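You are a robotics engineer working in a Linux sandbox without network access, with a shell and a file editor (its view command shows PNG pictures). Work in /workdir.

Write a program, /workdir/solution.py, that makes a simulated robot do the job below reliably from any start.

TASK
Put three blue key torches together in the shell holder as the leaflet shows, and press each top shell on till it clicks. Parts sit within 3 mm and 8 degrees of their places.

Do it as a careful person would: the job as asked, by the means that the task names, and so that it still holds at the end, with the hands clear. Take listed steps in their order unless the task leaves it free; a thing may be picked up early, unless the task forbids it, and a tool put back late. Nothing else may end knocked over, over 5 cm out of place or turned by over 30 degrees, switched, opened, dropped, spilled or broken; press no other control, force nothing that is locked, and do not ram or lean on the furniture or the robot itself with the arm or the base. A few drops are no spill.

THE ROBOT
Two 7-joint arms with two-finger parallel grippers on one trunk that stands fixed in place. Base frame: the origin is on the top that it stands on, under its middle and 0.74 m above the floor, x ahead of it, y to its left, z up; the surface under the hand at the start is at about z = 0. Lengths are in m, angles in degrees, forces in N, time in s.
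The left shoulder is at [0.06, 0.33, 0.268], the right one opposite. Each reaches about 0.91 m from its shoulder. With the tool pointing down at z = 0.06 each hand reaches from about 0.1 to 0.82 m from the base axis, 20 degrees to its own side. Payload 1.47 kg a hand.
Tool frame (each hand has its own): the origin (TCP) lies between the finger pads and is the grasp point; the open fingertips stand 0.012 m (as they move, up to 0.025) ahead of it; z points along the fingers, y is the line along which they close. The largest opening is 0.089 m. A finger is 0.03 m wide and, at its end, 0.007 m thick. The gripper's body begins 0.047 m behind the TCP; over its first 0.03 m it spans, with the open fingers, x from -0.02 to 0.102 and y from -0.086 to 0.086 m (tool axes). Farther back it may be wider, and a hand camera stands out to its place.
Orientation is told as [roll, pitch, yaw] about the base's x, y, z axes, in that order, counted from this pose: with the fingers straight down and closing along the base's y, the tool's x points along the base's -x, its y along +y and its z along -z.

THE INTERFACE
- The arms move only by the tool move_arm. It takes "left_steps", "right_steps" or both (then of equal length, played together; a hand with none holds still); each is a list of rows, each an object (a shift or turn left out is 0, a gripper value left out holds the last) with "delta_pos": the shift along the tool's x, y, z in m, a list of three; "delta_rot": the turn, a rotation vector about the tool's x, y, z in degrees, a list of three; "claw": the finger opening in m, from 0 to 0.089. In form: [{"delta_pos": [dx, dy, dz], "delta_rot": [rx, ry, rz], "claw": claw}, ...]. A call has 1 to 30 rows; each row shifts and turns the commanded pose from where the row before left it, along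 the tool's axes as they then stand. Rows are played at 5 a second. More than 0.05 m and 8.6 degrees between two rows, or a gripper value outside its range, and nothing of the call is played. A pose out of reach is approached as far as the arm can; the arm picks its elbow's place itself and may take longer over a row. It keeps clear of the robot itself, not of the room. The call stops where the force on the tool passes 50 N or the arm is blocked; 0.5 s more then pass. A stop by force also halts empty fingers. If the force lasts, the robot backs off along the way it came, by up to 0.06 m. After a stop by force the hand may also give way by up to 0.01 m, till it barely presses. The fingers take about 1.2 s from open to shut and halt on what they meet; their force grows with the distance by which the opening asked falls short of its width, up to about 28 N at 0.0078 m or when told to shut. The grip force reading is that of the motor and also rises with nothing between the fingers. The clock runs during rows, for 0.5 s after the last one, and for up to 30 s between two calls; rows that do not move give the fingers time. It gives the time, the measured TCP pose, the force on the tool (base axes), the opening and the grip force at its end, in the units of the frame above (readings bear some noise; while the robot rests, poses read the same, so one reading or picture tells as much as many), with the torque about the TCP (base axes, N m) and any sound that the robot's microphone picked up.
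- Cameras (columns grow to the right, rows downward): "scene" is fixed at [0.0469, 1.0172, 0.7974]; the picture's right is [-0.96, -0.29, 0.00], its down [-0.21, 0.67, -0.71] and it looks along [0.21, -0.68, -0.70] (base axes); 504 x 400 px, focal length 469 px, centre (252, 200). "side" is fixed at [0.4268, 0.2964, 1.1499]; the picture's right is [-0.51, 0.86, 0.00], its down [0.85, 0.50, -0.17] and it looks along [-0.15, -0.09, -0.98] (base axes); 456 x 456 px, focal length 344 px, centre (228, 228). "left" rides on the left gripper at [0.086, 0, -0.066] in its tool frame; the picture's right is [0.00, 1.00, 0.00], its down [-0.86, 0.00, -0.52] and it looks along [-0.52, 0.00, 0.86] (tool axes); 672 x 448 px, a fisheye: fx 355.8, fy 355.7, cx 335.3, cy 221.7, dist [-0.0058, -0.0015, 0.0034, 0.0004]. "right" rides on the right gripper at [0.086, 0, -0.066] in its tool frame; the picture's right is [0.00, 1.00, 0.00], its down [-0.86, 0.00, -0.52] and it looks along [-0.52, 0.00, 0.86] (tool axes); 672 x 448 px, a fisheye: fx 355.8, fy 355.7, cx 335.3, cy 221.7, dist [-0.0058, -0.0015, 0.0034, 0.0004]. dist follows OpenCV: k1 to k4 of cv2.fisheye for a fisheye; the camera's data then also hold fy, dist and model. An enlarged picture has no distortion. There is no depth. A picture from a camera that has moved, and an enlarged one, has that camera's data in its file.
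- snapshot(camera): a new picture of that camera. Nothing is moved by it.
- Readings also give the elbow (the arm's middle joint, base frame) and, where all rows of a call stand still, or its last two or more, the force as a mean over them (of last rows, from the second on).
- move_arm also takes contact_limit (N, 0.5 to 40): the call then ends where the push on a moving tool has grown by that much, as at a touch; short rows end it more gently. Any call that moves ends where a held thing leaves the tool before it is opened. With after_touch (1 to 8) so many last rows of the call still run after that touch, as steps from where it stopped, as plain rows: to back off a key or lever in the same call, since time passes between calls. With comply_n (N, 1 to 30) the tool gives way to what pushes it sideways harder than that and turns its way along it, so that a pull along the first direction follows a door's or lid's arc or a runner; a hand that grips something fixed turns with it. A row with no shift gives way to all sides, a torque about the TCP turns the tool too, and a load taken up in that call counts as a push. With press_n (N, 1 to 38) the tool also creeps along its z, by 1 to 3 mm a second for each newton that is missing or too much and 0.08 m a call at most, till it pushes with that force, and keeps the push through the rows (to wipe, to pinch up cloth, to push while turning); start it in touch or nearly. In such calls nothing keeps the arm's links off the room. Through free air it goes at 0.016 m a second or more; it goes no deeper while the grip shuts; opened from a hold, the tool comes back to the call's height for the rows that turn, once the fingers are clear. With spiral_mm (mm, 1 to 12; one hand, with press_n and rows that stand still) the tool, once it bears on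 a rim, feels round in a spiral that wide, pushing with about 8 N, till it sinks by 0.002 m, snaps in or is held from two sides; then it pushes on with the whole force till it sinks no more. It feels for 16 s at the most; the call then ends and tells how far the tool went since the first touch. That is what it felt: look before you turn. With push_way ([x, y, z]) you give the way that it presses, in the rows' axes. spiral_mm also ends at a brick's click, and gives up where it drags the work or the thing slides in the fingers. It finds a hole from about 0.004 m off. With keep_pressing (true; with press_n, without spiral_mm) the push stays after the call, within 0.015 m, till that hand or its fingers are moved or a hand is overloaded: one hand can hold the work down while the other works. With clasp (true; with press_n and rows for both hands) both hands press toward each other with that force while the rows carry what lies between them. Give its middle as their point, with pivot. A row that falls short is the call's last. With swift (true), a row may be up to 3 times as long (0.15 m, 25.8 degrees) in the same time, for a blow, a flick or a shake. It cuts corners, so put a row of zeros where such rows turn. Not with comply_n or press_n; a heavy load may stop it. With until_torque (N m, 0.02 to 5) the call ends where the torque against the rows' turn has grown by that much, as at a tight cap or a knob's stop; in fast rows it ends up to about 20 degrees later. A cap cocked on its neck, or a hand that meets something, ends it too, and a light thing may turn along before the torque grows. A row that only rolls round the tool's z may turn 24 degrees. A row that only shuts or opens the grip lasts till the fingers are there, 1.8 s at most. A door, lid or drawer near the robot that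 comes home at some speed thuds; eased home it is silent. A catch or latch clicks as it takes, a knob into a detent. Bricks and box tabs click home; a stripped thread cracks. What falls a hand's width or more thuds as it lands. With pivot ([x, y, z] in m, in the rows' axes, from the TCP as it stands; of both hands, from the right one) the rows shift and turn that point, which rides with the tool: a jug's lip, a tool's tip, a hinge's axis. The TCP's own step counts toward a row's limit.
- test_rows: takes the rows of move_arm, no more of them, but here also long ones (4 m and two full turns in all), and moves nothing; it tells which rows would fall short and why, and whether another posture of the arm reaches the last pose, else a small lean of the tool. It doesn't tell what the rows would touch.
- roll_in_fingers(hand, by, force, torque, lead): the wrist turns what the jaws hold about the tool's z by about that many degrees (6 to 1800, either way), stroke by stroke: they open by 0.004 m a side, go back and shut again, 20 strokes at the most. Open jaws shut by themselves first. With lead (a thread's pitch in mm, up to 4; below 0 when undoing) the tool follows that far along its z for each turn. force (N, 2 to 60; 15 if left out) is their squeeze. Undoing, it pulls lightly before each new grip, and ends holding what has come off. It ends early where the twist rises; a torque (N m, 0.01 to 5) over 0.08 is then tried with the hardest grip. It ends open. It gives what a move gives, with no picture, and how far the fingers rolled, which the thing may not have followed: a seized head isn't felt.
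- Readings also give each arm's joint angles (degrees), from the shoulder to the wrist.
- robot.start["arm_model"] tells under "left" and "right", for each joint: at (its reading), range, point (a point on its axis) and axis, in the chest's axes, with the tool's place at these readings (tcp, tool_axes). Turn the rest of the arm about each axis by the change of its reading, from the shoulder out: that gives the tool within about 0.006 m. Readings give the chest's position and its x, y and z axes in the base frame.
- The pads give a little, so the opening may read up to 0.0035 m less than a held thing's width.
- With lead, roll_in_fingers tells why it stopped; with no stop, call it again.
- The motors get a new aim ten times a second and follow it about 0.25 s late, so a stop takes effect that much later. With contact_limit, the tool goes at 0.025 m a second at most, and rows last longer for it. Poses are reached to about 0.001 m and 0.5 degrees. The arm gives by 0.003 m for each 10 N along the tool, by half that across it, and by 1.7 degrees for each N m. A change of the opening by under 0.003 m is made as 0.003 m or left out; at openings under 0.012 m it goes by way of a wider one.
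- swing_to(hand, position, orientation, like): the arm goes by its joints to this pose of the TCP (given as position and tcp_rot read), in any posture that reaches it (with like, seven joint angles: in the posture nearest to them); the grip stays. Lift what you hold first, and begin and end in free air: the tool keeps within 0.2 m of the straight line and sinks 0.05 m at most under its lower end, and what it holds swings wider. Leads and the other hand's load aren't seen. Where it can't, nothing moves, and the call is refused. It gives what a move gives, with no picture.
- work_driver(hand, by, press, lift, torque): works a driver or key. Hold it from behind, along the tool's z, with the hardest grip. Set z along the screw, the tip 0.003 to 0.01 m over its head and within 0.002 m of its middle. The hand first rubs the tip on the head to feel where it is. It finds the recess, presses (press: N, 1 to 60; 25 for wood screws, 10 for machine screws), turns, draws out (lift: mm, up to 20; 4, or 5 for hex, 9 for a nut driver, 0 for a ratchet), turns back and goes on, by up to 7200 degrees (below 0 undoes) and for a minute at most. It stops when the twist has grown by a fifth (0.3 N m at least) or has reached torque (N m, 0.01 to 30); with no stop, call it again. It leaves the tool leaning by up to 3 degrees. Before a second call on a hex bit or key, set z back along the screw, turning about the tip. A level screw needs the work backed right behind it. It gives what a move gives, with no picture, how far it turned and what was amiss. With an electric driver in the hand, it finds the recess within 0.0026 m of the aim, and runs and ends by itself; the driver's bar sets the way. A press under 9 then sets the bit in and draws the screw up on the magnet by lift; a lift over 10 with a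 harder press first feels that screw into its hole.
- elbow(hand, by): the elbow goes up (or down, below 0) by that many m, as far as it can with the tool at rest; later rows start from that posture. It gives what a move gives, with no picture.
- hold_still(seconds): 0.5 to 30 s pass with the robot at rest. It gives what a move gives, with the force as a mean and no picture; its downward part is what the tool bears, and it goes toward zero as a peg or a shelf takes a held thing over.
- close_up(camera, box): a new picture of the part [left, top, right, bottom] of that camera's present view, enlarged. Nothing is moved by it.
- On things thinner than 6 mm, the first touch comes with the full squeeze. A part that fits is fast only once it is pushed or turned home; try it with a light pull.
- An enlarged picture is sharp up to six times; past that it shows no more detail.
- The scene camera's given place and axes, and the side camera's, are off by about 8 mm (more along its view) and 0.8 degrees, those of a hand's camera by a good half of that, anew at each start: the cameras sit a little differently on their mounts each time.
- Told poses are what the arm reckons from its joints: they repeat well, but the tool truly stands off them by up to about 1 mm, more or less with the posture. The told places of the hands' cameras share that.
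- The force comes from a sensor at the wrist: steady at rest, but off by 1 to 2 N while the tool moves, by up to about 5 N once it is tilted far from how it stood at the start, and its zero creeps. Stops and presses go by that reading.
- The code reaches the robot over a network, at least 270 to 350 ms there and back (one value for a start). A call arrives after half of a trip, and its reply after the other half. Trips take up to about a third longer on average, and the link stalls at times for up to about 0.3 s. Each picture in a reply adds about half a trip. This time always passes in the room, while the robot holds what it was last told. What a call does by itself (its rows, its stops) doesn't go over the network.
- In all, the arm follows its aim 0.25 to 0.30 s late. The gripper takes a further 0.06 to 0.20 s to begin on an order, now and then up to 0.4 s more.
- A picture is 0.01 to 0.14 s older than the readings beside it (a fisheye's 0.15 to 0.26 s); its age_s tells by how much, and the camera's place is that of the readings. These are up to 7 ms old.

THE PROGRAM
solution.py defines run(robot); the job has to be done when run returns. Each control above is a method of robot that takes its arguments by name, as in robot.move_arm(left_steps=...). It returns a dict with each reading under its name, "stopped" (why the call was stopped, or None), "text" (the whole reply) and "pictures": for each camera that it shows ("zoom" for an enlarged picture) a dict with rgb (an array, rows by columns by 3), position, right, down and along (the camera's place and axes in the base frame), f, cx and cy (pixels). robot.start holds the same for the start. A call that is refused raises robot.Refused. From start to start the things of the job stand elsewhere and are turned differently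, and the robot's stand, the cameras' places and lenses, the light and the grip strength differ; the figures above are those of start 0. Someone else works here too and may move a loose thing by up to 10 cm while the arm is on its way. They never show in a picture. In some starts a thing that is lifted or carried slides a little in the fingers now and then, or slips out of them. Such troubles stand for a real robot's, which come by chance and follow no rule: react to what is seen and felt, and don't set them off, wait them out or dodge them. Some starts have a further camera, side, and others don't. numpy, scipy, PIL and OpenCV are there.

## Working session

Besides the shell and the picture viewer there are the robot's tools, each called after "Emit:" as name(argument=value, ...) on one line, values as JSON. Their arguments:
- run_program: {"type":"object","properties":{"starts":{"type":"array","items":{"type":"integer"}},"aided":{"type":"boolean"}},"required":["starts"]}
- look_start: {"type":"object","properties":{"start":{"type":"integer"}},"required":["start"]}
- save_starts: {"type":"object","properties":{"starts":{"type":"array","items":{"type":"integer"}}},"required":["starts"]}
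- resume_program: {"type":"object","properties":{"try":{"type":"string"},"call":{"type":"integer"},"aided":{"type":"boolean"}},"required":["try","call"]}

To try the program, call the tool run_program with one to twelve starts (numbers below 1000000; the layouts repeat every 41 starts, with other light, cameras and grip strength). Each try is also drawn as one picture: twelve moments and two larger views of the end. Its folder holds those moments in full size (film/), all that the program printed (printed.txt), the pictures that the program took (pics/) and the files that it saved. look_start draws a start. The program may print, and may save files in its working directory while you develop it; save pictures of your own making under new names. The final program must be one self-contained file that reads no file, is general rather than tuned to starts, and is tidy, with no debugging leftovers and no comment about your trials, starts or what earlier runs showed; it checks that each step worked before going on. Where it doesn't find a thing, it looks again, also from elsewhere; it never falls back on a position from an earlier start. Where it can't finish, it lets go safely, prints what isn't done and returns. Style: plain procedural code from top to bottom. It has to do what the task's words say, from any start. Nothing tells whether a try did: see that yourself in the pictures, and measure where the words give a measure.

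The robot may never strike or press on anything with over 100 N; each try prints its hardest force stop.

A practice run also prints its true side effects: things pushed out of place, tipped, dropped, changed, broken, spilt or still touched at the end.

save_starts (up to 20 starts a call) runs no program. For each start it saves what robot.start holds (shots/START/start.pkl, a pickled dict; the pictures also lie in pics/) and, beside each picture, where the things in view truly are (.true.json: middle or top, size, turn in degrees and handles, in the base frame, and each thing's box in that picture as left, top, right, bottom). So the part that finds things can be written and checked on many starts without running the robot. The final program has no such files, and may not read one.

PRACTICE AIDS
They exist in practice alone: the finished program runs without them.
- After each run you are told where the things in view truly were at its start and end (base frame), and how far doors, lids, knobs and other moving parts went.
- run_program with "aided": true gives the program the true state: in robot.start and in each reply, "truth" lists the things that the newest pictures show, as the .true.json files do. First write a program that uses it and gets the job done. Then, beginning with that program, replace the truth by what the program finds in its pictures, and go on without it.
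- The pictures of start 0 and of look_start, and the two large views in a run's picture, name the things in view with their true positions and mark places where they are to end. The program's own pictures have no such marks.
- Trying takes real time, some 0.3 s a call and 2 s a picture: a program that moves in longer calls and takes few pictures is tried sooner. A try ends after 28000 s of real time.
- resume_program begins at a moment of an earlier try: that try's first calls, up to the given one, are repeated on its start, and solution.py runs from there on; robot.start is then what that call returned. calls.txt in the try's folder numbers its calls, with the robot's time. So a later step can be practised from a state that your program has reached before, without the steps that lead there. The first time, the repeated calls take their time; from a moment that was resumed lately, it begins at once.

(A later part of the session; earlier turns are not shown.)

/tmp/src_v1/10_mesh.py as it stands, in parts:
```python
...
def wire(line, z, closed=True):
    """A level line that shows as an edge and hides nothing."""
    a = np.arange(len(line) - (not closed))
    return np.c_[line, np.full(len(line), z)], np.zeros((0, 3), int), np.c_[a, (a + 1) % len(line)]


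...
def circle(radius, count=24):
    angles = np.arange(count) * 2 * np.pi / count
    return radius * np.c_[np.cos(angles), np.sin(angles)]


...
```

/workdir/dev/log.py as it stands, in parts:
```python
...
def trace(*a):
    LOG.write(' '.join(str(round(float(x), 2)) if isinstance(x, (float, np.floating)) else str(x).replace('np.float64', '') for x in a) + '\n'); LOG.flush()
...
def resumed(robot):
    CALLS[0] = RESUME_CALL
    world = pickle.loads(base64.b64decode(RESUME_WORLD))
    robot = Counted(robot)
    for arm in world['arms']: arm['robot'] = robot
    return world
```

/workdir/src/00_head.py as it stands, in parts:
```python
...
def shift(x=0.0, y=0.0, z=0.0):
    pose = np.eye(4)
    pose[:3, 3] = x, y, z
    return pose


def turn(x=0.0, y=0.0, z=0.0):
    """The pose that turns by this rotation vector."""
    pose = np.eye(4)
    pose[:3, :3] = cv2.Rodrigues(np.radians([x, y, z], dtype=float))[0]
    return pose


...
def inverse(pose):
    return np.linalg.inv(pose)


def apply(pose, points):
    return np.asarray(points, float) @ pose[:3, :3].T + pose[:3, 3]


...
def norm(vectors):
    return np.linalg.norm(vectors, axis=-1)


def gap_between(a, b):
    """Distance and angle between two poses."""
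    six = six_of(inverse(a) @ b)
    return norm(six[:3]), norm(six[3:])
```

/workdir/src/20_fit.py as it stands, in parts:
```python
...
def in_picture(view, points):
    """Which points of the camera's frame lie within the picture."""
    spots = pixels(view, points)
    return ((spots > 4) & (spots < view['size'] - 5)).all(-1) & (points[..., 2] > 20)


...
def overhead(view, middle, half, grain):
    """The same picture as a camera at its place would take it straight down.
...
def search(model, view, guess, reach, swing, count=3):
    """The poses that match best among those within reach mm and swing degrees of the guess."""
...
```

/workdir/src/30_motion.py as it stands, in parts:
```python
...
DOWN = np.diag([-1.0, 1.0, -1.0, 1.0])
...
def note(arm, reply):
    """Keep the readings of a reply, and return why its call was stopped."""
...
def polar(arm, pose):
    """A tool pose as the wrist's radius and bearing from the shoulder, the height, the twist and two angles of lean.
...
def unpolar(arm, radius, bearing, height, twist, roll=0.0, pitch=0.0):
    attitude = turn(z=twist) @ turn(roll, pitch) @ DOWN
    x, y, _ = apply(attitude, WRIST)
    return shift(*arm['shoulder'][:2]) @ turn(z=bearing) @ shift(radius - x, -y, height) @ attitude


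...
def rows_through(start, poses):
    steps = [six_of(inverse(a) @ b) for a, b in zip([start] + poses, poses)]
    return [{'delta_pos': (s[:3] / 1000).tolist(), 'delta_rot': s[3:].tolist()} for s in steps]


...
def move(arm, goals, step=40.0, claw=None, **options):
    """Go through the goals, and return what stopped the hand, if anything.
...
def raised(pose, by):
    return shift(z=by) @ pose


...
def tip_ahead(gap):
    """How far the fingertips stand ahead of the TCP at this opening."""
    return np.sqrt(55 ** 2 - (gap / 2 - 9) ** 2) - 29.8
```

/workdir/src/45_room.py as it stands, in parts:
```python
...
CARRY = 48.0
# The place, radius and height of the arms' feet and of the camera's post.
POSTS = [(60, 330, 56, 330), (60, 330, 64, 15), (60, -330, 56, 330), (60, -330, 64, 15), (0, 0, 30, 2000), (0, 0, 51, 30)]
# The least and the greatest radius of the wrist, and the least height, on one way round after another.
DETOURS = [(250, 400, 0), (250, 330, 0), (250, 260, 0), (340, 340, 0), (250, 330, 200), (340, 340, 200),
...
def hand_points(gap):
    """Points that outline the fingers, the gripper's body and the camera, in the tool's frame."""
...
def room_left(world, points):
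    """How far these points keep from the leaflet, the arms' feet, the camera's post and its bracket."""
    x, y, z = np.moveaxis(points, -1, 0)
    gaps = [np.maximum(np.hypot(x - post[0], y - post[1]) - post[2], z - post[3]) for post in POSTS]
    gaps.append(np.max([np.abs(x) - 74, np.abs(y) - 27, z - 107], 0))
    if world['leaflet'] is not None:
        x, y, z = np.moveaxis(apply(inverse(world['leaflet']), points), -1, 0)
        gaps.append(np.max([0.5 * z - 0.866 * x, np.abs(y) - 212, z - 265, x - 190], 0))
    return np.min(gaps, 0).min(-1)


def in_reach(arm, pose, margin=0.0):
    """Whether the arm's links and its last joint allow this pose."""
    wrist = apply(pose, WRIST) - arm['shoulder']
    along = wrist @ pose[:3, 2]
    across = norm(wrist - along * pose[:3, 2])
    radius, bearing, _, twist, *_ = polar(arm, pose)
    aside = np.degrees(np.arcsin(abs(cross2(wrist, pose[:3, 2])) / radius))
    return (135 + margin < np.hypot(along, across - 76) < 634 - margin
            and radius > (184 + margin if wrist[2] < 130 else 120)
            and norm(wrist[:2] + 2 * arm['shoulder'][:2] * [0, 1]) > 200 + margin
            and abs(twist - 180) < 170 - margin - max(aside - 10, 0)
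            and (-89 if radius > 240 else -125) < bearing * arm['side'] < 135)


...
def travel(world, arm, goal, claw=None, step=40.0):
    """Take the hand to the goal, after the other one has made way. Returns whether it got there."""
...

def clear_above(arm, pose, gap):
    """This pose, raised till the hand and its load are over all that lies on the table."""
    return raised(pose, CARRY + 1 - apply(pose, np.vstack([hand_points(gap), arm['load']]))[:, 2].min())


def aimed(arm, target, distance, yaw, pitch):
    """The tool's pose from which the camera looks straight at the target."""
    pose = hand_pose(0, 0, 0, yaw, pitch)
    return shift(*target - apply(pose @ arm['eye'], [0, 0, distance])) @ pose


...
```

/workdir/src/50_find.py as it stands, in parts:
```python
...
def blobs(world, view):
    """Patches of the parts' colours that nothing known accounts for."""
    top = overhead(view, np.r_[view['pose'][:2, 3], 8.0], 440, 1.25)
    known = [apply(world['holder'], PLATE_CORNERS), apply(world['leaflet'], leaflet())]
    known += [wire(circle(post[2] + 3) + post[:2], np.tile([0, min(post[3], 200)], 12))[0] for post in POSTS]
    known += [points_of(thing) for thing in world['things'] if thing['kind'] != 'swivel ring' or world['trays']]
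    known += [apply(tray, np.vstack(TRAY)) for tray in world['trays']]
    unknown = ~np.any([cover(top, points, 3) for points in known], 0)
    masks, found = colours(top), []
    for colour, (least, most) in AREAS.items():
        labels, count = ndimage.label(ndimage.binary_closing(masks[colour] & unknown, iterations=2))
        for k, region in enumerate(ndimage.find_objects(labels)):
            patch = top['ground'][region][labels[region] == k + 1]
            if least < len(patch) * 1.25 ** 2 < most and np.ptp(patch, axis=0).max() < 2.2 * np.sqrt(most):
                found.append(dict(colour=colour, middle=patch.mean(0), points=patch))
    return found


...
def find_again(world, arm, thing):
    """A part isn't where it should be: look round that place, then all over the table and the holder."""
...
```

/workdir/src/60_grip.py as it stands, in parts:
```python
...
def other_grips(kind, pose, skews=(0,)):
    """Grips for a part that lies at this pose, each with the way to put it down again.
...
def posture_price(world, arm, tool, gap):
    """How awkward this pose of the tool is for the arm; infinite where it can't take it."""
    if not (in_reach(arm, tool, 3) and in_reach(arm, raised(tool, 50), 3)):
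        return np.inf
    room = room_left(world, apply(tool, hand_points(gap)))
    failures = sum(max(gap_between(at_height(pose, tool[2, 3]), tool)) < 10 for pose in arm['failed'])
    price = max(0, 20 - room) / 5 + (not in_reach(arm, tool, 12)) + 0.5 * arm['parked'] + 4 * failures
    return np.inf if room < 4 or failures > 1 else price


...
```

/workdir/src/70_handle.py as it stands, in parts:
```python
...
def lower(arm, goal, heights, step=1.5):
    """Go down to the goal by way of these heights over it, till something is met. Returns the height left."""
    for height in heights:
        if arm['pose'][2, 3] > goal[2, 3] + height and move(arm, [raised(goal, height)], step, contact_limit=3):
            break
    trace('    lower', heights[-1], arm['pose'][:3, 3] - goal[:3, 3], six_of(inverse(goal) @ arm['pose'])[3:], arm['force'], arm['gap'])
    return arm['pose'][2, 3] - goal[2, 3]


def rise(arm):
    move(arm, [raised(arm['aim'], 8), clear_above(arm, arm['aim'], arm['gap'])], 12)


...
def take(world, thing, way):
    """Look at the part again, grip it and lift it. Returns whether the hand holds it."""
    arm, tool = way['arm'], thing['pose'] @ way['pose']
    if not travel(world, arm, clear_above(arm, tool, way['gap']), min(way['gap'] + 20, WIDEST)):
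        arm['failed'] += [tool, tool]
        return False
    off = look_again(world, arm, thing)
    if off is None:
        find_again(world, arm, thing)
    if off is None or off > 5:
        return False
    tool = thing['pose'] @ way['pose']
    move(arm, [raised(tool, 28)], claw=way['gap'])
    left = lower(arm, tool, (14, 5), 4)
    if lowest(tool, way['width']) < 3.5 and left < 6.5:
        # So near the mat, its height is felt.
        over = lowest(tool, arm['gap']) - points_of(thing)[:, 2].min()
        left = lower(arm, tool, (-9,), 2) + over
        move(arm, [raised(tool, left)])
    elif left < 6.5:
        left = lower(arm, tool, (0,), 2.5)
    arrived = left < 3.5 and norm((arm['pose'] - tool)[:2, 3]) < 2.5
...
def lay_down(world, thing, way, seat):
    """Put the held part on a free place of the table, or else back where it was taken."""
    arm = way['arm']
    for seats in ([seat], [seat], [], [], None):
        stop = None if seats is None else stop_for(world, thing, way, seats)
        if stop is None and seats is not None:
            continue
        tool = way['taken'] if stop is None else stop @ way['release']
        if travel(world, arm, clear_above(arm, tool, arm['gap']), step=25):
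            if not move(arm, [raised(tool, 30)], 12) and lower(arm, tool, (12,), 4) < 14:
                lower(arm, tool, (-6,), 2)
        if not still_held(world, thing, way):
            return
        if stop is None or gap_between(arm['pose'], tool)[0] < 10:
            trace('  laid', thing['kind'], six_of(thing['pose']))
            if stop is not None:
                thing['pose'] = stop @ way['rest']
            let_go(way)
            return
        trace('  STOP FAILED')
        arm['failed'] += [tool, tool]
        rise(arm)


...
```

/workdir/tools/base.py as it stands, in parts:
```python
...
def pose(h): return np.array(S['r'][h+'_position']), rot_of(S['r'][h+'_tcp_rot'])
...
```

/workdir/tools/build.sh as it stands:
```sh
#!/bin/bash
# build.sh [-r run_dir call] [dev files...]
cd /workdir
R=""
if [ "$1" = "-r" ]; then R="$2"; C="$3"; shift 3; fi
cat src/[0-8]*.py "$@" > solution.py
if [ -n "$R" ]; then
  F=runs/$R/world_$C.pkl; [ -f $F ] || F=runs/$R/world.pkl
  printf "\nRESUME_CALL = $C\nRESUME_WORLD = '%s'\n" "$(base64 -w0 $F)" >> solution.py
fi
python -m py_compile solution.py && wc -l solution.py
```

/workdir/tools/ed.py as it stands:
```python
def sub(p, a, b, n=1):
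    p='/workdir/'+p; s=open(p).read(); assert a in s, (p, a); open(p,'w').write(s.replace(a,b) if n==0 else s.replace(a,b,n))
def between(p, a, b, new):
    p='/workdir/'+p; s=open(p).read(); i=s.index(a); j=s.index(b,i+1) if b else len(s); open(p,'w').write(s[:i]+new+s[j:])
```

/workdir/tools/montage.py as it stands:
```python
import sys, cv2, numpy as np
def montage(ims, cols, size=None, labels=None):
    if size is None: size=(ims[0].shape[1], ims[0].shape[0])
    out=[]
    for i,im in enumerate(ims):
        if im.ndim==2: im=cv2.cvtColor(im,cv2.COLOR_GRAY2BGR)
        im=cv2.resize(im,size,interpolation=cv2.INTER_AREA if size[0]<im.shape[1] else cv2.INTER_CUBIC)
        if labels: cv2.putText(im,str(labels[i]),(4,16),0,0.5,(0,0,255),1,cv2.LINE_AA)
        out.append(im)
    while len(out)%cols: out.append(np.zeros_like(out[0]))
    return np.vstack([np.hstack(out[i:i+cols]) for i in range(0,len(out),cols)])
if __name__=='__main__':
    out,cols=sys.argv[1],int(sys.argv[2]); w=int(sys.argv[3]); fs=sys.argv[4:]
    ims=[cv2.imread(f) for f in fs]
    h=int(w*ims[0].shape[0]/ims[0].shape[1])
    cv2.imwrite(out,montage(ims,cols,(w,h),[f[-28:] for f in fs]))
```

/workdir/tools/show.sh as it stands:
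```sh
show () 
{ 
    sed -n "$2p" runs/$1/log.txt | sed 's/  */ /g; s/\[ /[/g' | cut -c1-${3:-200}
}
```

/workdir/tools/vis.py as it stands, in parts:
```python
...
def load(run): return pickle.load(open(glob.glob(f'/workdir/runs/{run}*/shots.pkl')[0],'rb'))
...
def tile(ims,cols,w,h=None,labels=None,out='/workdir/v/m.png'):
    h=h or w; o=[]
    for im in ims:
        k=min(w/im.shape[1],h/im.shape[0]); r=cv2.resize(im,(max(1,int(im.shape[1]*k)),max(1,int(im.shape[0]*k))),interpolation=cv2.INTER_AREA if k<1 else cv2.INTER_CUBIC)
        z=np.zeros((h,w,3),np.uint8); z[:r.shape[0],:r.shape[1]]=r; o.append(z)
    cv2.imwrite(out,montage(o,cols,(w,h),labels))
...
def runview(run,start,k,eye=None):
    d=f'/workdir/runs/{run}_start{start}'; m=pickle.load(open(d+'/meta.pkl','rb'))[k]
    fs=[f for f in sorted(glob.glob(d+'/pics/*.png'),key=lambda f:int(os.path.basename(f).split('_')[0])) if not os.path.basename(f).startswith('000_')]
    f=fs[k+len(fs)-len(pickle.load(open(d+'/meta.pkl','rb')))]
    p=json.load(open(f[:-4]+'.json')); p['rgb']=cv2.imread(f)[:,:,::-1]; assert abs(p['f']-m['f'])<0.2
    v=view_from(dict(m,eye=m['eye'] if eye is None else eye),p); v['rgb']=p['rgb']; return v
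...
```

```bash
cd /workdir; sed 's/  */ /g; s/\[ /[/g; s/[a-z]* hand would fall short: //; s/row \([0-9]*\)[0-9, ]*, \([0-9]*\) (/\1..\2 (/; s/the arm would meet//; s/no clear posture reaches the last pose from here/NO/; s/another posture of the arm reaches the last pose/OTHER/; s/degrees about the base axes//; s/it does with the tool//' runs/028_start12/log.txt | cut -c1-150
```

```text
left [273. -88. 28. 10. -1. 48.] room 5 True 0.8 10..19 (row 10:  the robot's body; short by 0.031 m and 12.0 degrees; OTHER)
right [387. 88. 28. 194. -1. 48.] room 5 True 1.0 13..18 (row 13:  the other arm; short by 0.068 m and 8.0 degrees; NO;  turned by [29.0, 7.0, 0.0] )
left [244. -158. 28. 341. 0. 48.] room 4 False 0.4 5..10 (row 5:  the robot's body; short by 0.02 m and 5.0 degrees; NO)
right [611. 112. 28. 71. 0. 48.] room 4 False 1.2 13..18 (row 13:  the other arm; short by 0.061 m and 3.0 degrees; NO)
left [273. -160. 26. 343. 0. 58.] room 5 False 0.5 5..10 (row 5:  the robot's body; short by 0.024 m and 6.0 degrees; NO)
left [295. -79. 26. 12. -1. 58.] room 7 True 0.7 10..19 (row 10:  the robot's body; short by 0.01 m and 4.0 degrees; OTHER)
right [374. 81. 26. 211. -1. 58.] room 7 True 1.0 14..19 (row 14:  the other arm; short by 0.045 m and 5.0 degrees; NO;  turned by [12.0, -1.0, -9.0] 
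left [284. -115. 28. 358. -1. 48.] room 8 False 0.5 11..14 (row 11:  the robot's body; short by 0.036 m and 8.0 degrees; OTHER)
right [421. 107. 28. 136. -1. 48.] room 8 False 1.1 11..16 (row 11:  the other arm; short by 0.031 m and 3.0 degrees; NO;  turned by [9.0, 18.0, 22.0]
left [284. -152. 26. 345. 0. 58.] room 5 False 0.5 6..11 (row 6:  the robot's body; short by 0.022 m and 6.0 degrees; NO)
right [584. 115. 26. 77. 0. 58.] room 5 False 1.2 12..18 (row 12:  the other arm; short by 0.041 m and 2.0 degrees; NO)
left [286. -72. 26. 14. -1. 58.] room 6 True 0.6 10..18 (row 10:  the robot's body; short by 0.004 m and 2.0 degrees; OTHER)
right [399. 77. 26. 226. -1. 58.] room 6 True 1.0 15..20 (row 15:  the other arm; short by 0.014 m and 2.0 degrees; NO)
left [314. -115. 26. 358. -1. 58.] room 9 False 0.5 10..14 (row 10:  the robot's body; short by 0.043 m and 11.0 degrees; OTHER)
right [400. 110. 26. 133. -1. 58.] room 9 False 1.0 11..16 (row 11:  the other arm; short by 0.063 m and 7.0 degrees; NO;  turned by [-12.0, 0.0, -9.0
left [247. -66. 28. 18. -1. 48.] room 4 True 0.6 15..17 (row 15:  the robot's body; short by 0.014 m and 4.0 degrees; NO)
right [446. 77. 28. 236. -1. 48.] room 4 True 1.1 16..20 (row 16:  the other arm; short by 0.062 m and 8.0 degrees; NO)
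left [282. -122. 28. 355. -1. 48.] room 8 False 0.5 12..13 (row 12:  the robot's body; short by 0.018 m and 3.0 degrees; NO;  turned by [-12.0, -16.0,
right [447. 110. 28. 123. -1. 48.] room 8 False 1.0 12..17 (row 12:  the other arm; short by 0.103 m and 9.0 degrees; NO)
left [293. -145. 26. 347. 0. 58.] room 6 False 0.5 7..12 (row 7:  the robot's body; short by 0.026 m and 6.0 degrees; NO)
right [545. 116. 26. 87. 0. 58.] room 6 False 1.0 12..17 (row 12:  the other arm; short by 0.092 m and 6.0 degrees; NO)
left [271. -136. 28. 349. 0. 48.] room 5 False 0.5 10..12 (row 10:  the robot's body; short by 0.015 m and 3.0 degrees; NO)
right [511. 112. 28. 100. 0. 48.] room 5 False 1.0 12..17 (row 12:  the other arm; short by 0.114 m and 9.0 degrees; NO)
left [276. -64. 26. 16. -1. 58.] room 5 True 0.6 16..17 (row 16:  the robot's body; short by 0.014 m and 3.0 degrees; NO;  turned by [-4.0, -11.0, -9.
right [430. 74. 26. 239. -1. 58.] room 5 True 1.1 16..20 (row 16:  the other arm; short by 0.004 m and 1.0 degrees; NO)
left [312. -123. 26. 355. -1. 58.] room 11 False 0.5 9..14 (row 9:  the robot's body; short by 0.038 m and 10.0 degrees; OTHER)
right [431. 113. 26. 120. -1. 58.] room 11 False 1.1 11..17 (row 11:  the other arm; short by 0.018 m and 2.0 degrees; NO;  turned by [24.0, -18.0, 0.
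left [301. -137. 26. 350. 0. 58.] room 7 False 0.5 7..12 (row 7:  the robot's body; short by 0.026 m and 7.0 degrees; NO)
right [506. 116. 26. 97. 0. 58.] room 7 False 1.1 12..17 (row 12:  the other arm; short by 0.102 m and 8.0 degrees; NO)
left [277. -129. 28. 352. 0. 48.] room 6 False 0.5 11..12 (row 11:  the robot's body; short by 0.018 m and 3.0 degrees; NO)
right [478. 111. 28. 111. 0. 48.] room 6 False 1.1 12..17 (row 12:  the other arm; short by 0.114 m and 9.0 degrees; NO)
left [307. -130. 26. 353. 0. 58.] room 9 False 0.5 8..13 (row 8:  the robot's body; short by 0.027 m and 7.0 degrees; NO;  turned by [-6.0, -5.0, -13.
right [468. 115. 26. 108. 0. 58.] room 9 False 1.2 11..17 (row 11:  the other arm; short by 0.028 m and 2.0 degrees; NO)
['stopped', 'text', 'right hand would fall short', 'pictures']
```

```bash
cd /workdir; cat > dev/cand.py <<'EOF'

def run(robot):
    w = resumed(robot)
    t=[x for x in w['things'] if x['kind']=='button' and 'nest' not in x][0]
    arm=w['arms'][0]
    seen=set()
    for g in other_grips('button',t['pose'],(0,20,-20,40,-40)):
        tool=t['pose']@g['pose']
        p=polar(arm,tool)
        r=room_left(w,apply(tool,hand_points(g['span']+6)))
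        if r>2 and 200<p[0]<620 and -125<p[1]<-60:
            travel(w,arm,unpolar(arm,300,-55,250,np.clip(p[3],20,340),0,p[5]/2),g['span']+10)
            goal=raised(tool,90)
            try:
                note(arm,arm['robot'].swing_to(hand='left',position=(goal[:3,3]/1000).tolist(),orientation=Rotation.from_matrix((goal@DOWN)[:3,:3]).as_euler('xyz',degrees=True).tolist()))
                arm['aim']=arm['pose']
                reply=arm['robot'].test_rows(left_steps=rows_through(arm['pose'],[raised(tool,z) for z in (70,50,30,10,0)]))
                trace(p.round(),'room',round(r),arm['joints'],np.round(gap_between(arm['pose'],goal)),reply['text'][:300].replace('\n',' | '))
            except arm['robot'].Refused as e:
                trace(p.round(),'room',round(r),'refused',e)
EOF
tools/build.sh -r 026_start12 383 dev/log.py dev/cand.py
```

```text
1719 solution.py
```

Emit:
resume_program(try="026_start12", call=383)

```text
start 12: the program ran to its end; ended at 927 s after 35 calls; force stops 0; side effects: none; picture: runs/029_start12/film.png
truly, at the start (base frame, m): bottom shell middle [0.292, 0.316, 0.01], turned -19.0 degrees; cell module middle [0.383, 0.472, 0.009], turned 39.0 degrees; lamp reflector middle [0.093, 0.001, 0.011], turned 86.0 degrees; large button middle [0.453, 0.059, 0.004], turned 74.0 degrees; swivel ring middle [0.276, -0.064, 0.013], turned -1.0 degrees; bottom shell middle [0.288, 0.452, 0.01], turned -66.0 degrees; cell module middle [0.209, 0.559, 0.009], turned -120.0 degrees; lamp reflector middle [0.173, 0.181, 0.012], turned -108.0 degrees; large button middle [0.203, 0.391, 0.004], turned -164.0 degrees; swivel ring middle [0.275, -0.12, 0.013], turned -1.0 degrees; bottom shell middle [0.411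, 0.531, 0.01], turned -3.0 degrees; cell module middle [0.438, 0.233, 0.009], turned -135.0 degrees; lamp reflector middle [0.148, -0.038, 0.012], turned 24.0 degrees; swivel ring middle [0.274, -0.176, 0.013], turned -1.0 degrees; top shell middle [0.155, -0.194, 0.008], turned -109.0 degrees; top shell middle [0.458, -0.199, 0.008], turned 175.0 degrees
truly, at the end (base frame, m): bottom shell middle [0.335, 0.204, 0.018], turned 0.0 degrees; cell module middle [0.328, 0.036, 0.024], turned 0.0 degrees; lamp reflector middle [0.365, 0.2, 0.024], turned 2.0 degrees; large button middle [0.342, 0.135, 0.024], turned -39.0 degrees; swivel ring middle [0.276, -0.064, 0.013], turned -1.0 degrees; bottom shell middle [0.335, 0.042, 0.018], turned 1.0 degrees; cell module middle [0.327, 0.117, 0.024], turned 0.0 degrees; lamp reflector middle [0.365, 0.12, 0.024], turned -1.0 degrees; swivel ring middle [0.275, -0.12, 0.013], turned -1.0 degrees; bottom shell middle [0.334, 0.122, 0.018], turned 0.0 degrees; cell module middle [0.327, 0.198, 0.024], turned 0.0 degrees; lamp reflector middle [0.366, 0.039, 0.024], turned 1.0 degrees; swivel ring middle [0.274, -0.176, 0.013], turned -1.0 degrees; top shell middle [0.155, -0.194, 0.008], turned -109.0 degrees; top shell middle [0.458, -0.199, 0.008], turned 175.0 degrees; top shell middle [0.329, -0.298, 0.008], turned 151.0 degrees
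```

```bash
cd /workdir; sed 's/  */ /g; s/\[ /[/g; s/[a-z]* hand would fall short: //; s/row \([0-9]*\)[0-9, ]*, \([0-9]*\) (/\1..\2 (/; s/the arm would meet//; s/no clear posture reaches the last pose from here/NO/; s/another posture of the arm reaches the last pose/OTHER/; s/degrees about the base axes//; s/it does with the tool//' runs/029_start12/log.txt | cut -c1-220
```

```text
[235. -96. 29. 188. 0. -36.] room 3 refused it found no way there; nothing moved
[223. -83. 29. 195. 0. -36.] room 3 refused it found no way there; nothing moved
[240. -108. 29. 181. 0. -36.] room 4 refused it found no way there; nothing moved
[266. -80. 28. 13. -1. 48.] room 3 refused it found no way there; nothing moved
[295. -79. 26. 12. -1. 58.] room 7 refused it found no way there; nothing moved
[238. -121. 29. 174. 0. -36.] room 3 refused it found no way there; nothing moved
[247. -66. 28. 18. -1. 48.] room 4 refused it found no way there; nothing moved
 unwind left None [-25.5, -72.8, 52.8, 139.7, 26.9, 106.2, 105.8] [300. -55. 250. 340. 0. 24.]
[282. -122. 28. 355. -1. 48.] room 8 refused it found no way there; nothing moved
 unwind left None [137.1, -76.2, -54.1, 140.5, -24.3, 108.1, -102.2] [300. -55. 250. 20. -0. 29.]
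[276. -64. 26. 16. -1. 58.] room 5 refused it found no way there; nothing moved
 unwind left None [-29.4, -78.5, 54.5, 140.2, 25.6, 109.6, 99.9] [300. -55. 250. 340. 0. 29.]
[312. -123. 26. 355. -1. 58.] room 11 [65.3, -19.4, 41.3, 160.7, -15.1, 76.8, 155.0] [113. 12.] 1..5 (row 1:  the robot's body; short by 0.113 m and 12.0 degrees; OTHER)
```

```bash
cd /workdir; cat > dev/cand.py <<'EOF'
import re
def run(robot):
    w = resumed(robot)
    arm=w['arms'][0]
    for bearing in (-60,):
      for twist,roll,pitch in ((180,0,-24),(180,0,-36),(15,0,36),(15,0,48),(15,0,58),(90,30,0),(90,40,0),(90,50,0),(270,-40,0),(270,-50,0),(135,25,-25),(135,32,-32),(45,32,32),(45,40,40)):
       for gap in (0,):
        att=turn(z=twist)@turn(roll,pitch)@DOWN
        def at(r,z=4): return shift(60,330)@turn(z=bearing)@shift(r,0,z)@att@shift(z=-tip_ahead(gap))
        travel(w,arm,at(190,80),gap)
        poses=[at(190),at(160)]+[at(r) for r in range(130,60,-3)]
        reply=arm['robot'].test_rows(left_steps=rows_through(arm['pose'],poses))
        m=re.search(r'\(row (\d+): ([^;]*)',reply['text'])
        k=int(m.group(1))-1 if m else -1
        P=apply(poses[k],hand_points(gap)); d=norm(P[:,:2]-[60,330]); i=d.argmin()
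        trace(twist,roll,pitch,'tip r',round(norm(apply(poses[k],[0,0,tip_ahead(gap)])[:2]-[60,330])),'wrist',polar(arm,poses[k])[:2].round(),'nearest',round(d[i]),hand_points(gap)[i].round(),'z',round(P[i,2]),'low',round(P[:,2].min()),m and m.group(2),arm['joints'][2], reply['text'][-60:])
EOF
tools/build.sh -r 026_start12 383 dev/log.py dev/cand.py
```

```text
1715 solution.py
```

Emit:
resume_program(try="026_start12", call=383)

```text
start 12: the program ran to its end; ended at 895 s after 32 calls; force stops 0; side effects: none; picture: runs/030_start12/film.png
truly, at the start (base frame, m): bottom shell middle [0.292, 0.316, 0.01], turned -19.0 degrees; cell module middle [0.383, 0.472, 0.009], turned 39.0 degrees; lamp reflector middle [0.093, 0.001, 0.011], turned 86.0 degrees; large button middle [0.453, 0.059, 0.004], turned 74.0 degrees; swivel ring middle [0.276, -0.064, 0.013], turned -1.0 degrees; bottom shell middle [0.288, 0.452, 0.01], turned -66.0 degrees; cell module middle [0.209, 0.559, 0.009], turned -120.0 degrees; lamp reflector middle [0.173, 0.181, 0.012], turned -108.0 degrees; large button middle [0.203, 0.391, 0.004], turned -164.0 degrees; swivel ring middle [0.275, -0.12, 0.013], turned -1.0 degrees; bottom shell middle [0.411, 0.531, 0.01], turned -3.0 degrees; cell module middle [0.438, 0.233, 0.009], turned -135.0 degrees; lamp reflector middle [0.148, -0.038, 0.012], turned 24.0 degrees; swivel ring middle [0.274, -0.176, 0.013], turned -1.0 degrees; top shell middle [0.155, -0.194, 0.008], turned -109.0 degrees; top shell middle [0.458, -0.199, 0.008], turned 175.0 degrees
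truly, at the end (base frame, m): bottom shell middle [0.335, 0.204, 0.018], turned 0.0 degrees; cell module middle [0.328, 0.036, 0.024], turned 0.0 degrees; lamp reflector middle [0.365, 0.2, 0.024], turned 2.0 degrees; large button middle [0.342, 0.135, 0.024], turned -39.0 degrees; swivel ring middle [0.276, -0.064, 0.013], turned -1.0 degrees; bottom shell middle [0.335, 0.042, 0.018], turned 1.0 degrees; cell module middle [0.327, 0.117, 0.024], turned 0.0 degrees; lamp reflector middle [0.365, 0.12, 0.024], turned -1.0 degrees; swivel ring middle [0.275, -0.12, 0.013], turned -1.0 degrees; bottom shell middle [0.334, 0.122, 0.018], turned 0.0 degrees; cell module middle [0.327, 0.198, 0.024], turned 0.0 degrees; lamp reflector middle [0.366, 0.039, 0.024], turned 1.0 degrees; swivel ring middle [0.274, -0.176, 0.013], turned -1.0 degrees; top shell middle [0.155, -0.194, 0.008], turned -109.0 degrees; top shell middle [0.458, -0.199, 0.008], turned 175.0 degrees; top shell middle [0.329, -0.298, 0.008], turned 151.0 degrees
```

```bash
cd /workdir; sed 's/  */ /g; s/\[ /[/g; s/[a-z]* hand would fall short: //; s/row \([0-9]*\)[0-9, ]*, \([0-9]*\) (/\1..\2 (/; s/the arm would meet//; s/no clear posture reaches the last pose from here/NO/; s/another posture of the arm reaches the last pose/OTHER/; s/degrees about the base axes//; s/it does with the tool//' runs/030_start12/log.txt | cut -c1-130
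```

```text
180 0 -24 tip r 73 wrist [183. -60.] nearest 59 [-16. 0. 24.] z 10 low -2  the robot's body 34.4 0 degrees; NO)
180 0 -36 tip r 67 wrist [227. -60.] nearest 54 [-16. 0. 24.] z 13 low -5  the robot's body 37.9 0 degrees; NO)
15 0 36 tip r 85 wrist [243. -50.] nearest 42 [110. 22. -58.] z 135 low -5  the robot's body 10.9 0 degrees; NO)
15 0 48 tip r 64 wrist [264. -49.] nearest 50 [110. 15. -58.] z 141 low -8  the robot's body 10.5 0 degrees; NO)
15 0 58 tip r 61 wrist [290. -48.] nearest 51 [16. 7. 24.] z 17 low -9 None 6.6 every row is in reach
90 30 0 tip r 85 wrist [221. -60.] nearest 67 [4. 53. -31.] z 78 low 0  the robot's body 15.1 0 degrees; NO)
90 40 0 tip r 70 wrist [244. -60.] nearest 65 [0. 7. 24.] z 8 low 0  the robot's body 15.7 0 degrees; NO)
90 50 0 tip r 61 wrist [269. -60.] nearest 57 [0. 7. 24.] z 9 low -1 None 15.7 every row is in reach
270 -40 0 tip r 70 wrist [244. -60.] nearest 65 [0. -7. 24.] z 8 low 0  the robot's body 26.6 0 degrees; NO)
270 -50 0 tip r 61 wrist [269. -60.] nearest 57 [0. -7. 24.] z 9 low -1 None 26.4 every row is in reach
135 25 -25 tip r 67 wrist [224. -60.] nearest 54 [-16. 7. 24.] z 13 low -5  the robot's body 19.2 0 degrees; NO)
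135 32 -32 tip r 64 wrist [257. -60.] nearest 53 [-16. 7. 24.] z 15 low -7  the robot's body 19.6 0 degrees; NO)
45 32 32 tip r 64 wrist [257. -60.] nearest 53 [16. 7. 24.] z 15 low -7  the robot's body 19.7 0 degrees; NO)
45 40 40 tip r 61 wrist [288. -60.] nearest 53 [16. 7. 24.] z 17 low -9 None 14.6 every row is in reach
```

```bash
cd /workdir; cat > /tmp/t.py <<'EOF'
exec(open('/workdir/tools/vis.py').read())
w=pickle.load(open('/workdir/runs/026_start12/world_383.pkl','rb'))
eyes={a['hand']:a['eye'] for a in w['arms']}
meta=pickle.load(open('/workdir/runs/026_start12/meta.pkl','rb'))
ims=[];labs=[]
for k,m in enumerate(meta[:70]):
    if abs(m['f']-356)<15:
        v=runview('026',12,k,eyes[m['hand']])
        p=apply(inverse(v['pose']),[[28,247,4]])
        if in_picture(v,p)[0] and norm(p[0])<520:
            t=overhead(dict(v,image=v['rgb'].astype(np.float32)),np.array([30,280,4.]),140,0.7); print(k,v['pose'][:3,3].round())
            ims.append(np.ascontiguousarray(t['image'][:,:,::-1].astype(np.uint8))); labs.append(str(k))
tile(ims[:4],4,400,labels=labs[:4])
EOF
python /tmp/t.py
```

```text
28 [263.  38. 415.]
```

View /workdir/v/m.png

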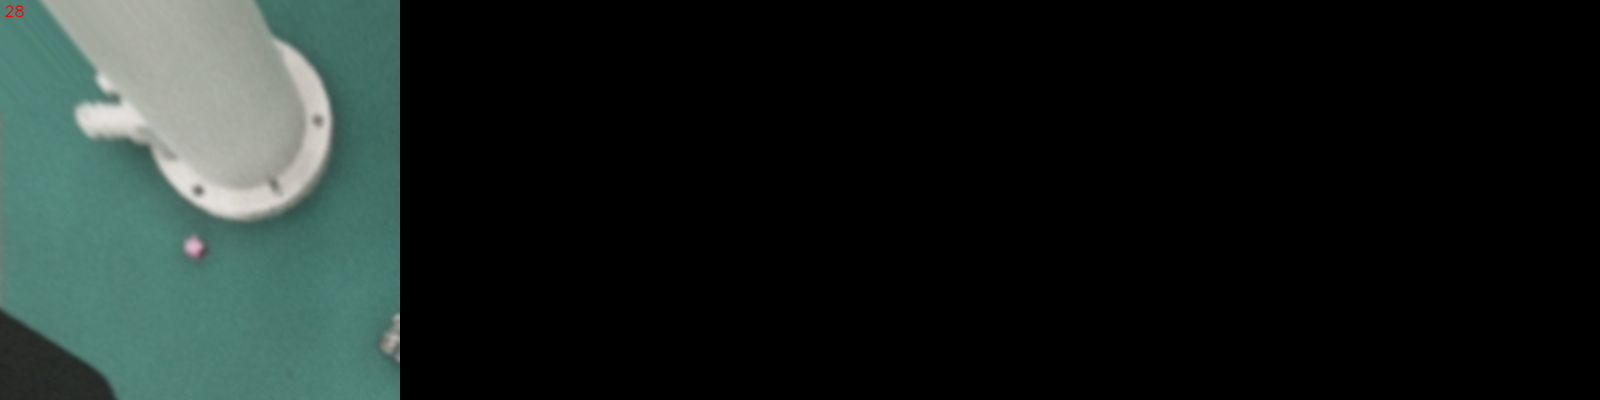

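```bash
cd /workdir; cat > /tmp/e.py <<'EOF'
exec(open('/workdir/tools/ed.py').read())
between('src/45_room.py','def clear_above','def aimed','''def drawn_back(pose, height):
    """A tool pose this much higher: straight up at first, then back along the fingers."""
    return raised(pose, 14) @ shift(z=(height - 14) / pose[2, 2])


def clear_above(arm, pose, gap):
    """This pose, drawn back till the hand and its load are over all that lies on the table."""
    return drawn_back(pose, CARRY + 1 - apply(pose, np.vstack([hand_points(gap), arm['load']]))[:, 2].min())


''')
sub('src/70_handle.py',"move(arm, [raised(tool, 28)], claw=way['gap'])\n    left = lower(arm, tool, (14, 5), 4)","move(arm, [drawn_back(tool, 30)], claw=way['gap'])\n    left = lower(arm, tool, (14, 5), 4)")
sub('src/70_handle.py',"move(arm, [raised(tool, 30)], 12)","move(arm, [drawn_back(tool, 30)], 12)")
sub('src/70_handle.py',"[raised(arm['aim'], 8), clear_above","[raised(arm['aim'], 14), clear_above")
between('src/60_grip.py',"    if not (in_reach(arm, tool, 3)","    failures",'''    above = drawn_back(tool, 50)
    if not (in_reach(arm, tool, 3) and in_reach(arm, above, 3)):
        return np.inf
    sight = np.linspace((above @ arm['eye'])[:3, 3], tool[:3, 3], 12)
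    room = room_left(world, np.vstack([apply(tool, hand_points(gap)), apply(above, hand_points(gap)), sight]))
''')
EOF
python /tmp/e.py; cat > dev/cand.py <<'EOF'

def run(robot):
    w = resumed(robot)
    t=[x for x in w['things'] if x['kind']=='button' and 'nest' not in x][0]
    arm=w['arms'][0]
    for g in other_grips('button',t['pose'],(0,20,-20,40,-40)):
        tool=t['pose']@g['pose']; p=polar(arm,tool)
        r=room_left(w,apply(tool,hand_points(g['span']+6)))
        if p[0]>190 and -125<p[1]<0 and r>0 and 8<p[3]<352:
            goal=clear_above(arm,tool,g['span']+6)
            ok=travel(w,arm,goal,g['span']+6)
            trace(p.round(),'room',round(r),ok,arm['joints'],np.round(gap_between(arm['pose'],goal)))
            if ok:
                trace('   ',w['arms'][0]['robot'].test_rows(left_steps=rows_through(arm['pose'],[drawn_back(tool,30),raised(tool,14),raised(tool,7),tool]))['text'][:200])
EOF
tools/build.sh -r 026_start12 383 dev/log.py dev/cand.py
```

```text
1720 solution.py
```

Emit:
resume_program(try="026_start12", call=383)

```text
start 12: the program ran to its end; ended at 929 s after 36 calls; force stops 0; side effects: none; picture: runs/031_start12/film.png
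truly, at the start (base frame, m): bottom shell middle [0.292, 0.316, 0.01], turned -19.0 degrees; cell module middle [0.383, 0.472, 0.009], turned 39.0 degrees; lamp reflector middle [0.093, 0.001, 0.011], turned 86.0 degrees; large button middle [0.453, 0.059, 0.004], turned 74.0 degrees; swivel ring middle [0.276, -0.064, 0.013], turned -1.0 degrees; bottom shell middle [0.288, 0.452, 0.01], turned -66.0 degrees; cell module middle [0.209, 0.559, 0.009], turned -120.0 degrees; lamp reflector middle [0.173, 0.181, 0.012], turned -108.0 degrees; large button middle [0.203, 0.391, 0.004], turned -164.0 degrees; swivel ring middle [0.275, -0.12, 0.013], turned -1.0 degrees; bottom shell middle [0.411, 0.531, 0.01], turned -3.0 degrees; cell module middle [0.438, 0.233, 0.009], turned -135.0 degrees; lamp reflector middle [0.148, -0.038, 0.012], turned 24.0 degrees; swivel ring middle [0.274, -0.176, 0.013], turned -1.0 degrees; top shell middle [0.155, -0.194, 0.008], turned -109.0 degrees; top shell middle [0.458, -0.199, 0.008], turned 175.0 degrees
truly, at the end (base frame, m): bottom shell middle [0.335, 0.204, 0.018], turned 0.0 degrees; cell module middle [0.328, 0.036, 0.024], turned 0.0 degrees; lamp reflector middle [0.365, 0.2, 0.024], turned 2.0 degrees; large button middle [0.342, 0.135, 0.024], turned -39.0 degrees; swivel ring middle [0.276, -0.064, 0.013], turned -1.0 degrees; bottom shell middle [0.335, 0.042, 0.018], turned 1.0 degrees; cell module middle [0.327, 0.117, 0.024], turned 0.0 degrees; lamp reflector middle [0.365, 0.12, 0.024], turned -1.0 degrees; swivel ring middle [0.275, -0.12, 0.013], turned -1.0 degrees; bottom shell middle [0.334, 0.122, 0.018], turned 0.0 degrees; cell module middle [0.327, 0.198, 0.024], turned 0.0 degrees; lamp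 reflector middle [0.366, 0.039, 0.024], turned 1.0 degrees; swivel ring middle [0.274, -0.176, 0.013], turned -1.0 degrees; top shell middle [0.155, -0.194, 0.008], turned -109.0 degrees; top shell middle [0.458, -0.199, 0.008], turned 175.0 degrees; top shell middle [0.329, -0.298, 0.008], turned 151.0 degrees
```

```bash
cd /workdir; sed 's/  */ /g; s/\[ /[/g; s/[a-z]* hand would fall short: //; s/row \([0-9]*\)[0-9, ]*, \([0-9]*\) (/\1..\2 (/; s/the arm would meet//; s/no clear posture reaches the last pose from here/NO/; s/another posture of the arm reaches the last pose/OTHER/; s/degrees about the base axes//; s/it does with the tool//' runs/031_start12/log.txt | grep -v "unwind\|FELL" | cut -c1-130
```

```text
[235. -96. 29. 188. 0. -36.] room 3 True [76.3, -23.3, 20.9, 166.8, 12.6, 72.0, -2.4] [1. 0.]
 row 2 (row 2:  the robot's body; short by 0.014 m and 0.0 degrees; OTHER)
[223. -83. 29. 195. 0. -36.] room 3 True [68.5, -25.8, 15.2, 169.0, 15.4, 72.4, 3.4] [1. 0.]
 1..2 (row 1:  the robot's body; short by 0.003 m and 0.0 degrees; NO;  turned by [-
[240. -108. 29. 181. 0. -36.] room 4 True [77.4, -23.3, 33.7, 165.6, 12.0, 71.8, -9.9] [2. 1.]
 row 2 (row 2:  the robot's body; short by 0.015 m and 0.0 degrees; OTHER)
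[266. -80. 28. 13. -1. 48.] room 3 True [69.3, -5.6, 10.4, 157.5, 10.2, 75.7, -175.0] [1. 0.]
 row 2 (row 2:  the robot's body; short by 0.013 m and 0.0 degrees; OTHER)
[295. -79. 26. 12. -1. 58.] room 7 True [67.8, 8.8, 9.4, 146.6, 8.0, 82.2, -175.1] [1. 0.]
 row 2 (row 2:  the robot's body; short by 0.008 m and 0.0 degrees; OTHER)
[238. -121. 29. 174. 0. -36.] room 3 True [82.9, -26.9, 42.3, 166.3, 12.0, 71.7, -19.0] [2. 0.]
 1..2 (row 1:  the robot's body; short by 0.004 m and 0.0 degrees; NO;  turned by [-
[247. -66. 28. 18. -1. 48.] room 4 True [63.4, -9.0, 1.0, 161.4, 13.6, 75.0, -172.5] [1. 0.]
 row 2 (row 2:  the robot's body; short by 0.018 m and 0.0 degrees; NO;  turned by [-6.0
[276. -64. 26. 16. -1. 58.] room 5 True [61.9, 5.8, -0.3, 150.7, 12.7, 81.0, -174.8] [2. 0.]
 row 2 (row 2:  the robot's body; short by 0.013 m and 0.0 degrees; OTHER)
[264. -56. 26. 19. -0. 58.] room 3 True [57.6, 3.9, -4.1, 153.3, 14.0, 79.9, -174.1] [1. 0.]
 row 2 (row 2:  the robot's body; short by 0.015 m and 0.0 degrees; OTHER)
```

```bash
cd /workdir; cat > /tmp/e.py <<'EOF'
exec(open('/workdir/tools/ed.py').read())
f='src/45_room.py'
between(f,'def drawn_back','def clear_above','''def drawn_back(pose, height):
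    """A tool pose this much higher. A tool that leans far rises a little and then goes back along its fingers."""
    if height < 5 or pose[2, 2] < -0.93:
        return raised(pose, height)
    return raised(pose, 5) @ shift(z=(height - 5) / pose[2, 2])


''')
between(f,"# The place, radius and height","# The least and","""# The places of the arms' feet and of the camera's post, and their radii at some heights.
POSTS = [((60, 330 * side), (15, 45, 330, 400), (62, 71, 71, 0)) for side in (1, -1)] + [((0, 0), (25, 35), (51, 30))]
""")
sub(f,"[np.maximum(np.hypot(x - post[0], y - post[1]) - post[2], z - post[3]) for post in POSTS]","[norm(points[..., :2] - place) - np.interp(z, heights, radii) for place, heights, radii in POSTS]")
sub(f,"            and (-89 if radius > 240 else -125) < bearing * arm['side'] < 135)","            and norm(wrist[:2] + arm['shoulder'][:2]) > 70\n            and (-88 if radius > 280 else -125) < bearing * arm['side'] < 135)")
sub('src/50_find.py',"wire(circle(post[2] + 3) + post[:2], np.tile([0, min(post[3], 200)], 12))[0] for post in POSTS]","wire(circle(radii[0] + 3) + place, np.tile([0, 200], 12))[0] for place, _, radii in POSTS]")
f='src/70_handle.py'
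sub(f,"move(arm, [raised(goal, height)], step, contact_limit=3)","move(arm, [drawn_back(goal, height)], step, contact_limit=3)")
sub(f,"[raised(arm['aim'], 14), clear_above","[raised(arm['aim'], 5), clear_above")
sub(f,'''    if off is None:
        find_again(world, arm, thing)
''','''    if off is None:
        arm['failed'].append(tool)
        find_again(world, arm, thing)
''')
EOF
python /tmp/e.py; (python tools/plan.py 0 > /tmp/p0.txt 2>&1 &  python tools/plan.py 1 > /tmp/p1.txt 2>&1; wait); sort -n /tmp/p0.txt /tmp/p1.txt; source tools/show.sh; show 026_start3 264,276 220
```

```text
2 cel:l12/0.7 ref:l12/0.7 ref:l24/1.2 but:l24/1.2
3 bot:l12/0.6 bot:l24/1.2 cel:l24/1.7 (ref 4.3) ref:l0/0.0 ref:r0/0.5 top:l24/6.9<14>
4 (bot 3.3) cel:l36/3.1<8> ref:r36/4.6 but:l24/1.2 but:r24/1.7 swi:l36/2.4 top:l1/3.8
5 ref:l0/0.0 ref:l36/2.2
6 cel:l36/4.0<8> but:l24/1.3 but:l36/1.8 top:r36/3.4<10>
7 ref:l24/1.2 but:l12/0.6
8 bot:l24/1.2 but:r0/0.0 swi:r24/2.0 (top 3.8)
9 bot:l36/1.8 cel:l24/1.7<8> NOWAY reflector [([69.0, 35.0], -37)] nests [2] but:l24/2.3 but:l58/6.3
10 bot:l24/1.2 ref:l48/4.9 but:l12/0.6 top:r24/1.3
11 bot:l12/0.6 cel:r12/0.6<8> ref:r0/0.0 ref:l59/8.2 (but 3.0) top:r12/2.4<9>
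12 ref:l12/0.6 NOWAY reflector [([93.0, 2.0], 86)] nests [2] but:l24/1.2 but:r0/3.5 NOWAY button [([28.0, 247.0], 93)] nests [2] top:r12/0.7
13 (bot 5.0) cel:l24/1.7<8> cel:l24/1.4 ref:l0/0.0 ref:l58/7.2 but:l24/1.3 top:r12/0.9
14 bot:l24/1.2 but:r0/0.0 but:l0/0.6 but:l24/1.2 top:r58/9.3<15>
15 ref:r58/5.5 but:r24/1.2
16 (bot 3.5) (ref 3.2) but:l12/1.6
17 cel:l24/1.2 cel:l24/1.7 ref:l12/0.6 but:l36/1.9 but:r12/2.1
18 swi:l12/0.9 swi:l24/1.7 swi:l24/2.1
 opened 26.4 [0.16 0.6 -0.01]
=== saved at call 347 cpu 100.76
reflector to 2 left price 1.0 
 unwind left fell short [-39.0, -43.3, 26.7, 157.3, 12.3, 60.3, 61.2] [224.37 -48.02 76.15 318.09 -0. 14.04]
 SWING REFUSED it found no way there; nothing moved
 FELL SHORT left [224.37 -48.02 76.15 318.09 -0. 14.04] [43.1, -41.0, -18.5, 157.5, -20.1, 67.5, 125.2] ((143.4817679213991), (7.119111662360697)) fell short
=== saved at call 352 cpu 100.82
reflector to 2 left price 1.2 relay
 unwind left fell short [43.2, -41.0, -18.6, 157.5, -20.0, 67.4, 125.1] [251.45 -53.35 77.33 143.41 0. -24. ]
 SWING REFUSED it found no way there; nothing moved
 FELL SHORT left [251.45 -53.35 77.33 143.41 0. -24. ] [49.1, -31.7, -17.5, 129.2, -9.6, 81.1, 118.3] ((287.12322856246055), (172.9754840337589)) fell short
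=== saved at call 356 cpu 101.05
reflector to 2 right price 1.7 relay
```

```bash
cd /workdir; source tools/show.sh; show 026_start3 252,266 200; sed -n '346,358p' runs/026_start3/calls.txt | cut -c1-200; grep -n -A12 "reflector to . right price [2-9]" runs/026_start12/log.txt | sed 's/  */ /g; s/\[ /[/g' | cut -c1-150 | head -14
```

```text
 check cell module [0.84 -0.23 -0.9 0.21 -0.17 -0.55] 0.87 
 check bottom shell [0.04 0.03 0.34 -0.29 -0.1 -0.32] 0.72 
 check reflector [0.73 0.13 -1.21 1.13 -0.44 -0.4 ] 0.76 
=== saved at call 332 cpu 99.2
reflector to 2 right price 2.56 relay
[84] look reflector right [265.65 273.07 10.92 9.85 -11.31 78.57] moved [0.71 -0.97 0.35 0.21 -0.01 0.03] [0.92, 0.92, 0.26]
 lower 5 [-0.43 0.32 5.08] [0.04 -0.23 -0.07] [0.2 0.4 -0.6] 34.3
 lower -9 [-0.63 0.82 0.18] [0.14 -0.23 -0.07] [0.3 0.3 0. ] 34.3
 gripped 0.02 21.5 [0.11 0.7 0.12] [0.37 -0.88 0.48]
 lower 12 [0.79 0.37 11.9 ] [-0.05 0.17 -0.09] [-0.1 0.1 -0.1] 21.5
 lower -6 [0.29 0.57 -0.4 ] [-0.05 0.17 -0.09] [0.2 0.6 0.3] 21.5
 laid reflector [209.79 221.51 10.88 10.96 -11.12 89.7 ]
 opened 26.4 [0.16 0.6 -0.01]
=== saved at call 347 cpu 100.76
reflector to 2 left price 1.0 
346 719.0 s move_arm
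347 720.8 s move_arm
348 722.3 s move_arm
349 726.4 s move_arm
350 728.1 s move_arm
351 732.1 s move_arm
352 733.5 s move_arm
353 735.5 s move_arm
354 736.9 s move_arm
355 742.0 s move_arm
356 746.1 s move_arm
357 746.5 s close_up
358 749.0 s move_arm
198:reflector to 2 right price 3.17 relay
199-[71] look reflector right [92.05 1.69 10.79 10.01 -11.03 85.68] moved [-0.31 1.04 0.62 -0.45 0.28 0.18] [0.86, 0.86, 0.25]
200- lower 5 [-0.41 0.1 5.21] [-0.23 0.03 0.42] [0.2 0.4 0.1] 33.9
201- lower -9 [-0.11 0. 0.81] [-0.33 0.12 0.4 ] [0.2 -0.1 0.6] 33.9
202- gripped 0.33 21.6 [0.12 -0.01 0.73] [0.09 0.1 0.01]
203- lower 12 [-0. -0.09 12.57] [0.07 -0.2 0.15] [0.2 0. 0.1] 21.6
204- lower -6 [-0.3 -0.29 -0.93] [0.03 -0.13 0.04] [0.3 0.2 0.5] 21.6
205- laid reflector [189.61 79.79 10.83 5.6 -13.18 44.55]
206- opened 26.4 [1. -0.01 1.3 ]
207-=== saved at call 283 cpu 80.8
208-reflector to 2 right price 0.0 
209-[72] look reflector right [191.24 80.7 10.64 5.59 -12.97 45.33] moved [0.95 -0.38 -1.38 0.25 0.28 0.51] [0.81, 0.81, 0.25]
210- lower 5 [-0.06 0.52 5.12] [-0.14 0.15 0.14] [0.1 -0.2 0.1] 39.6
```

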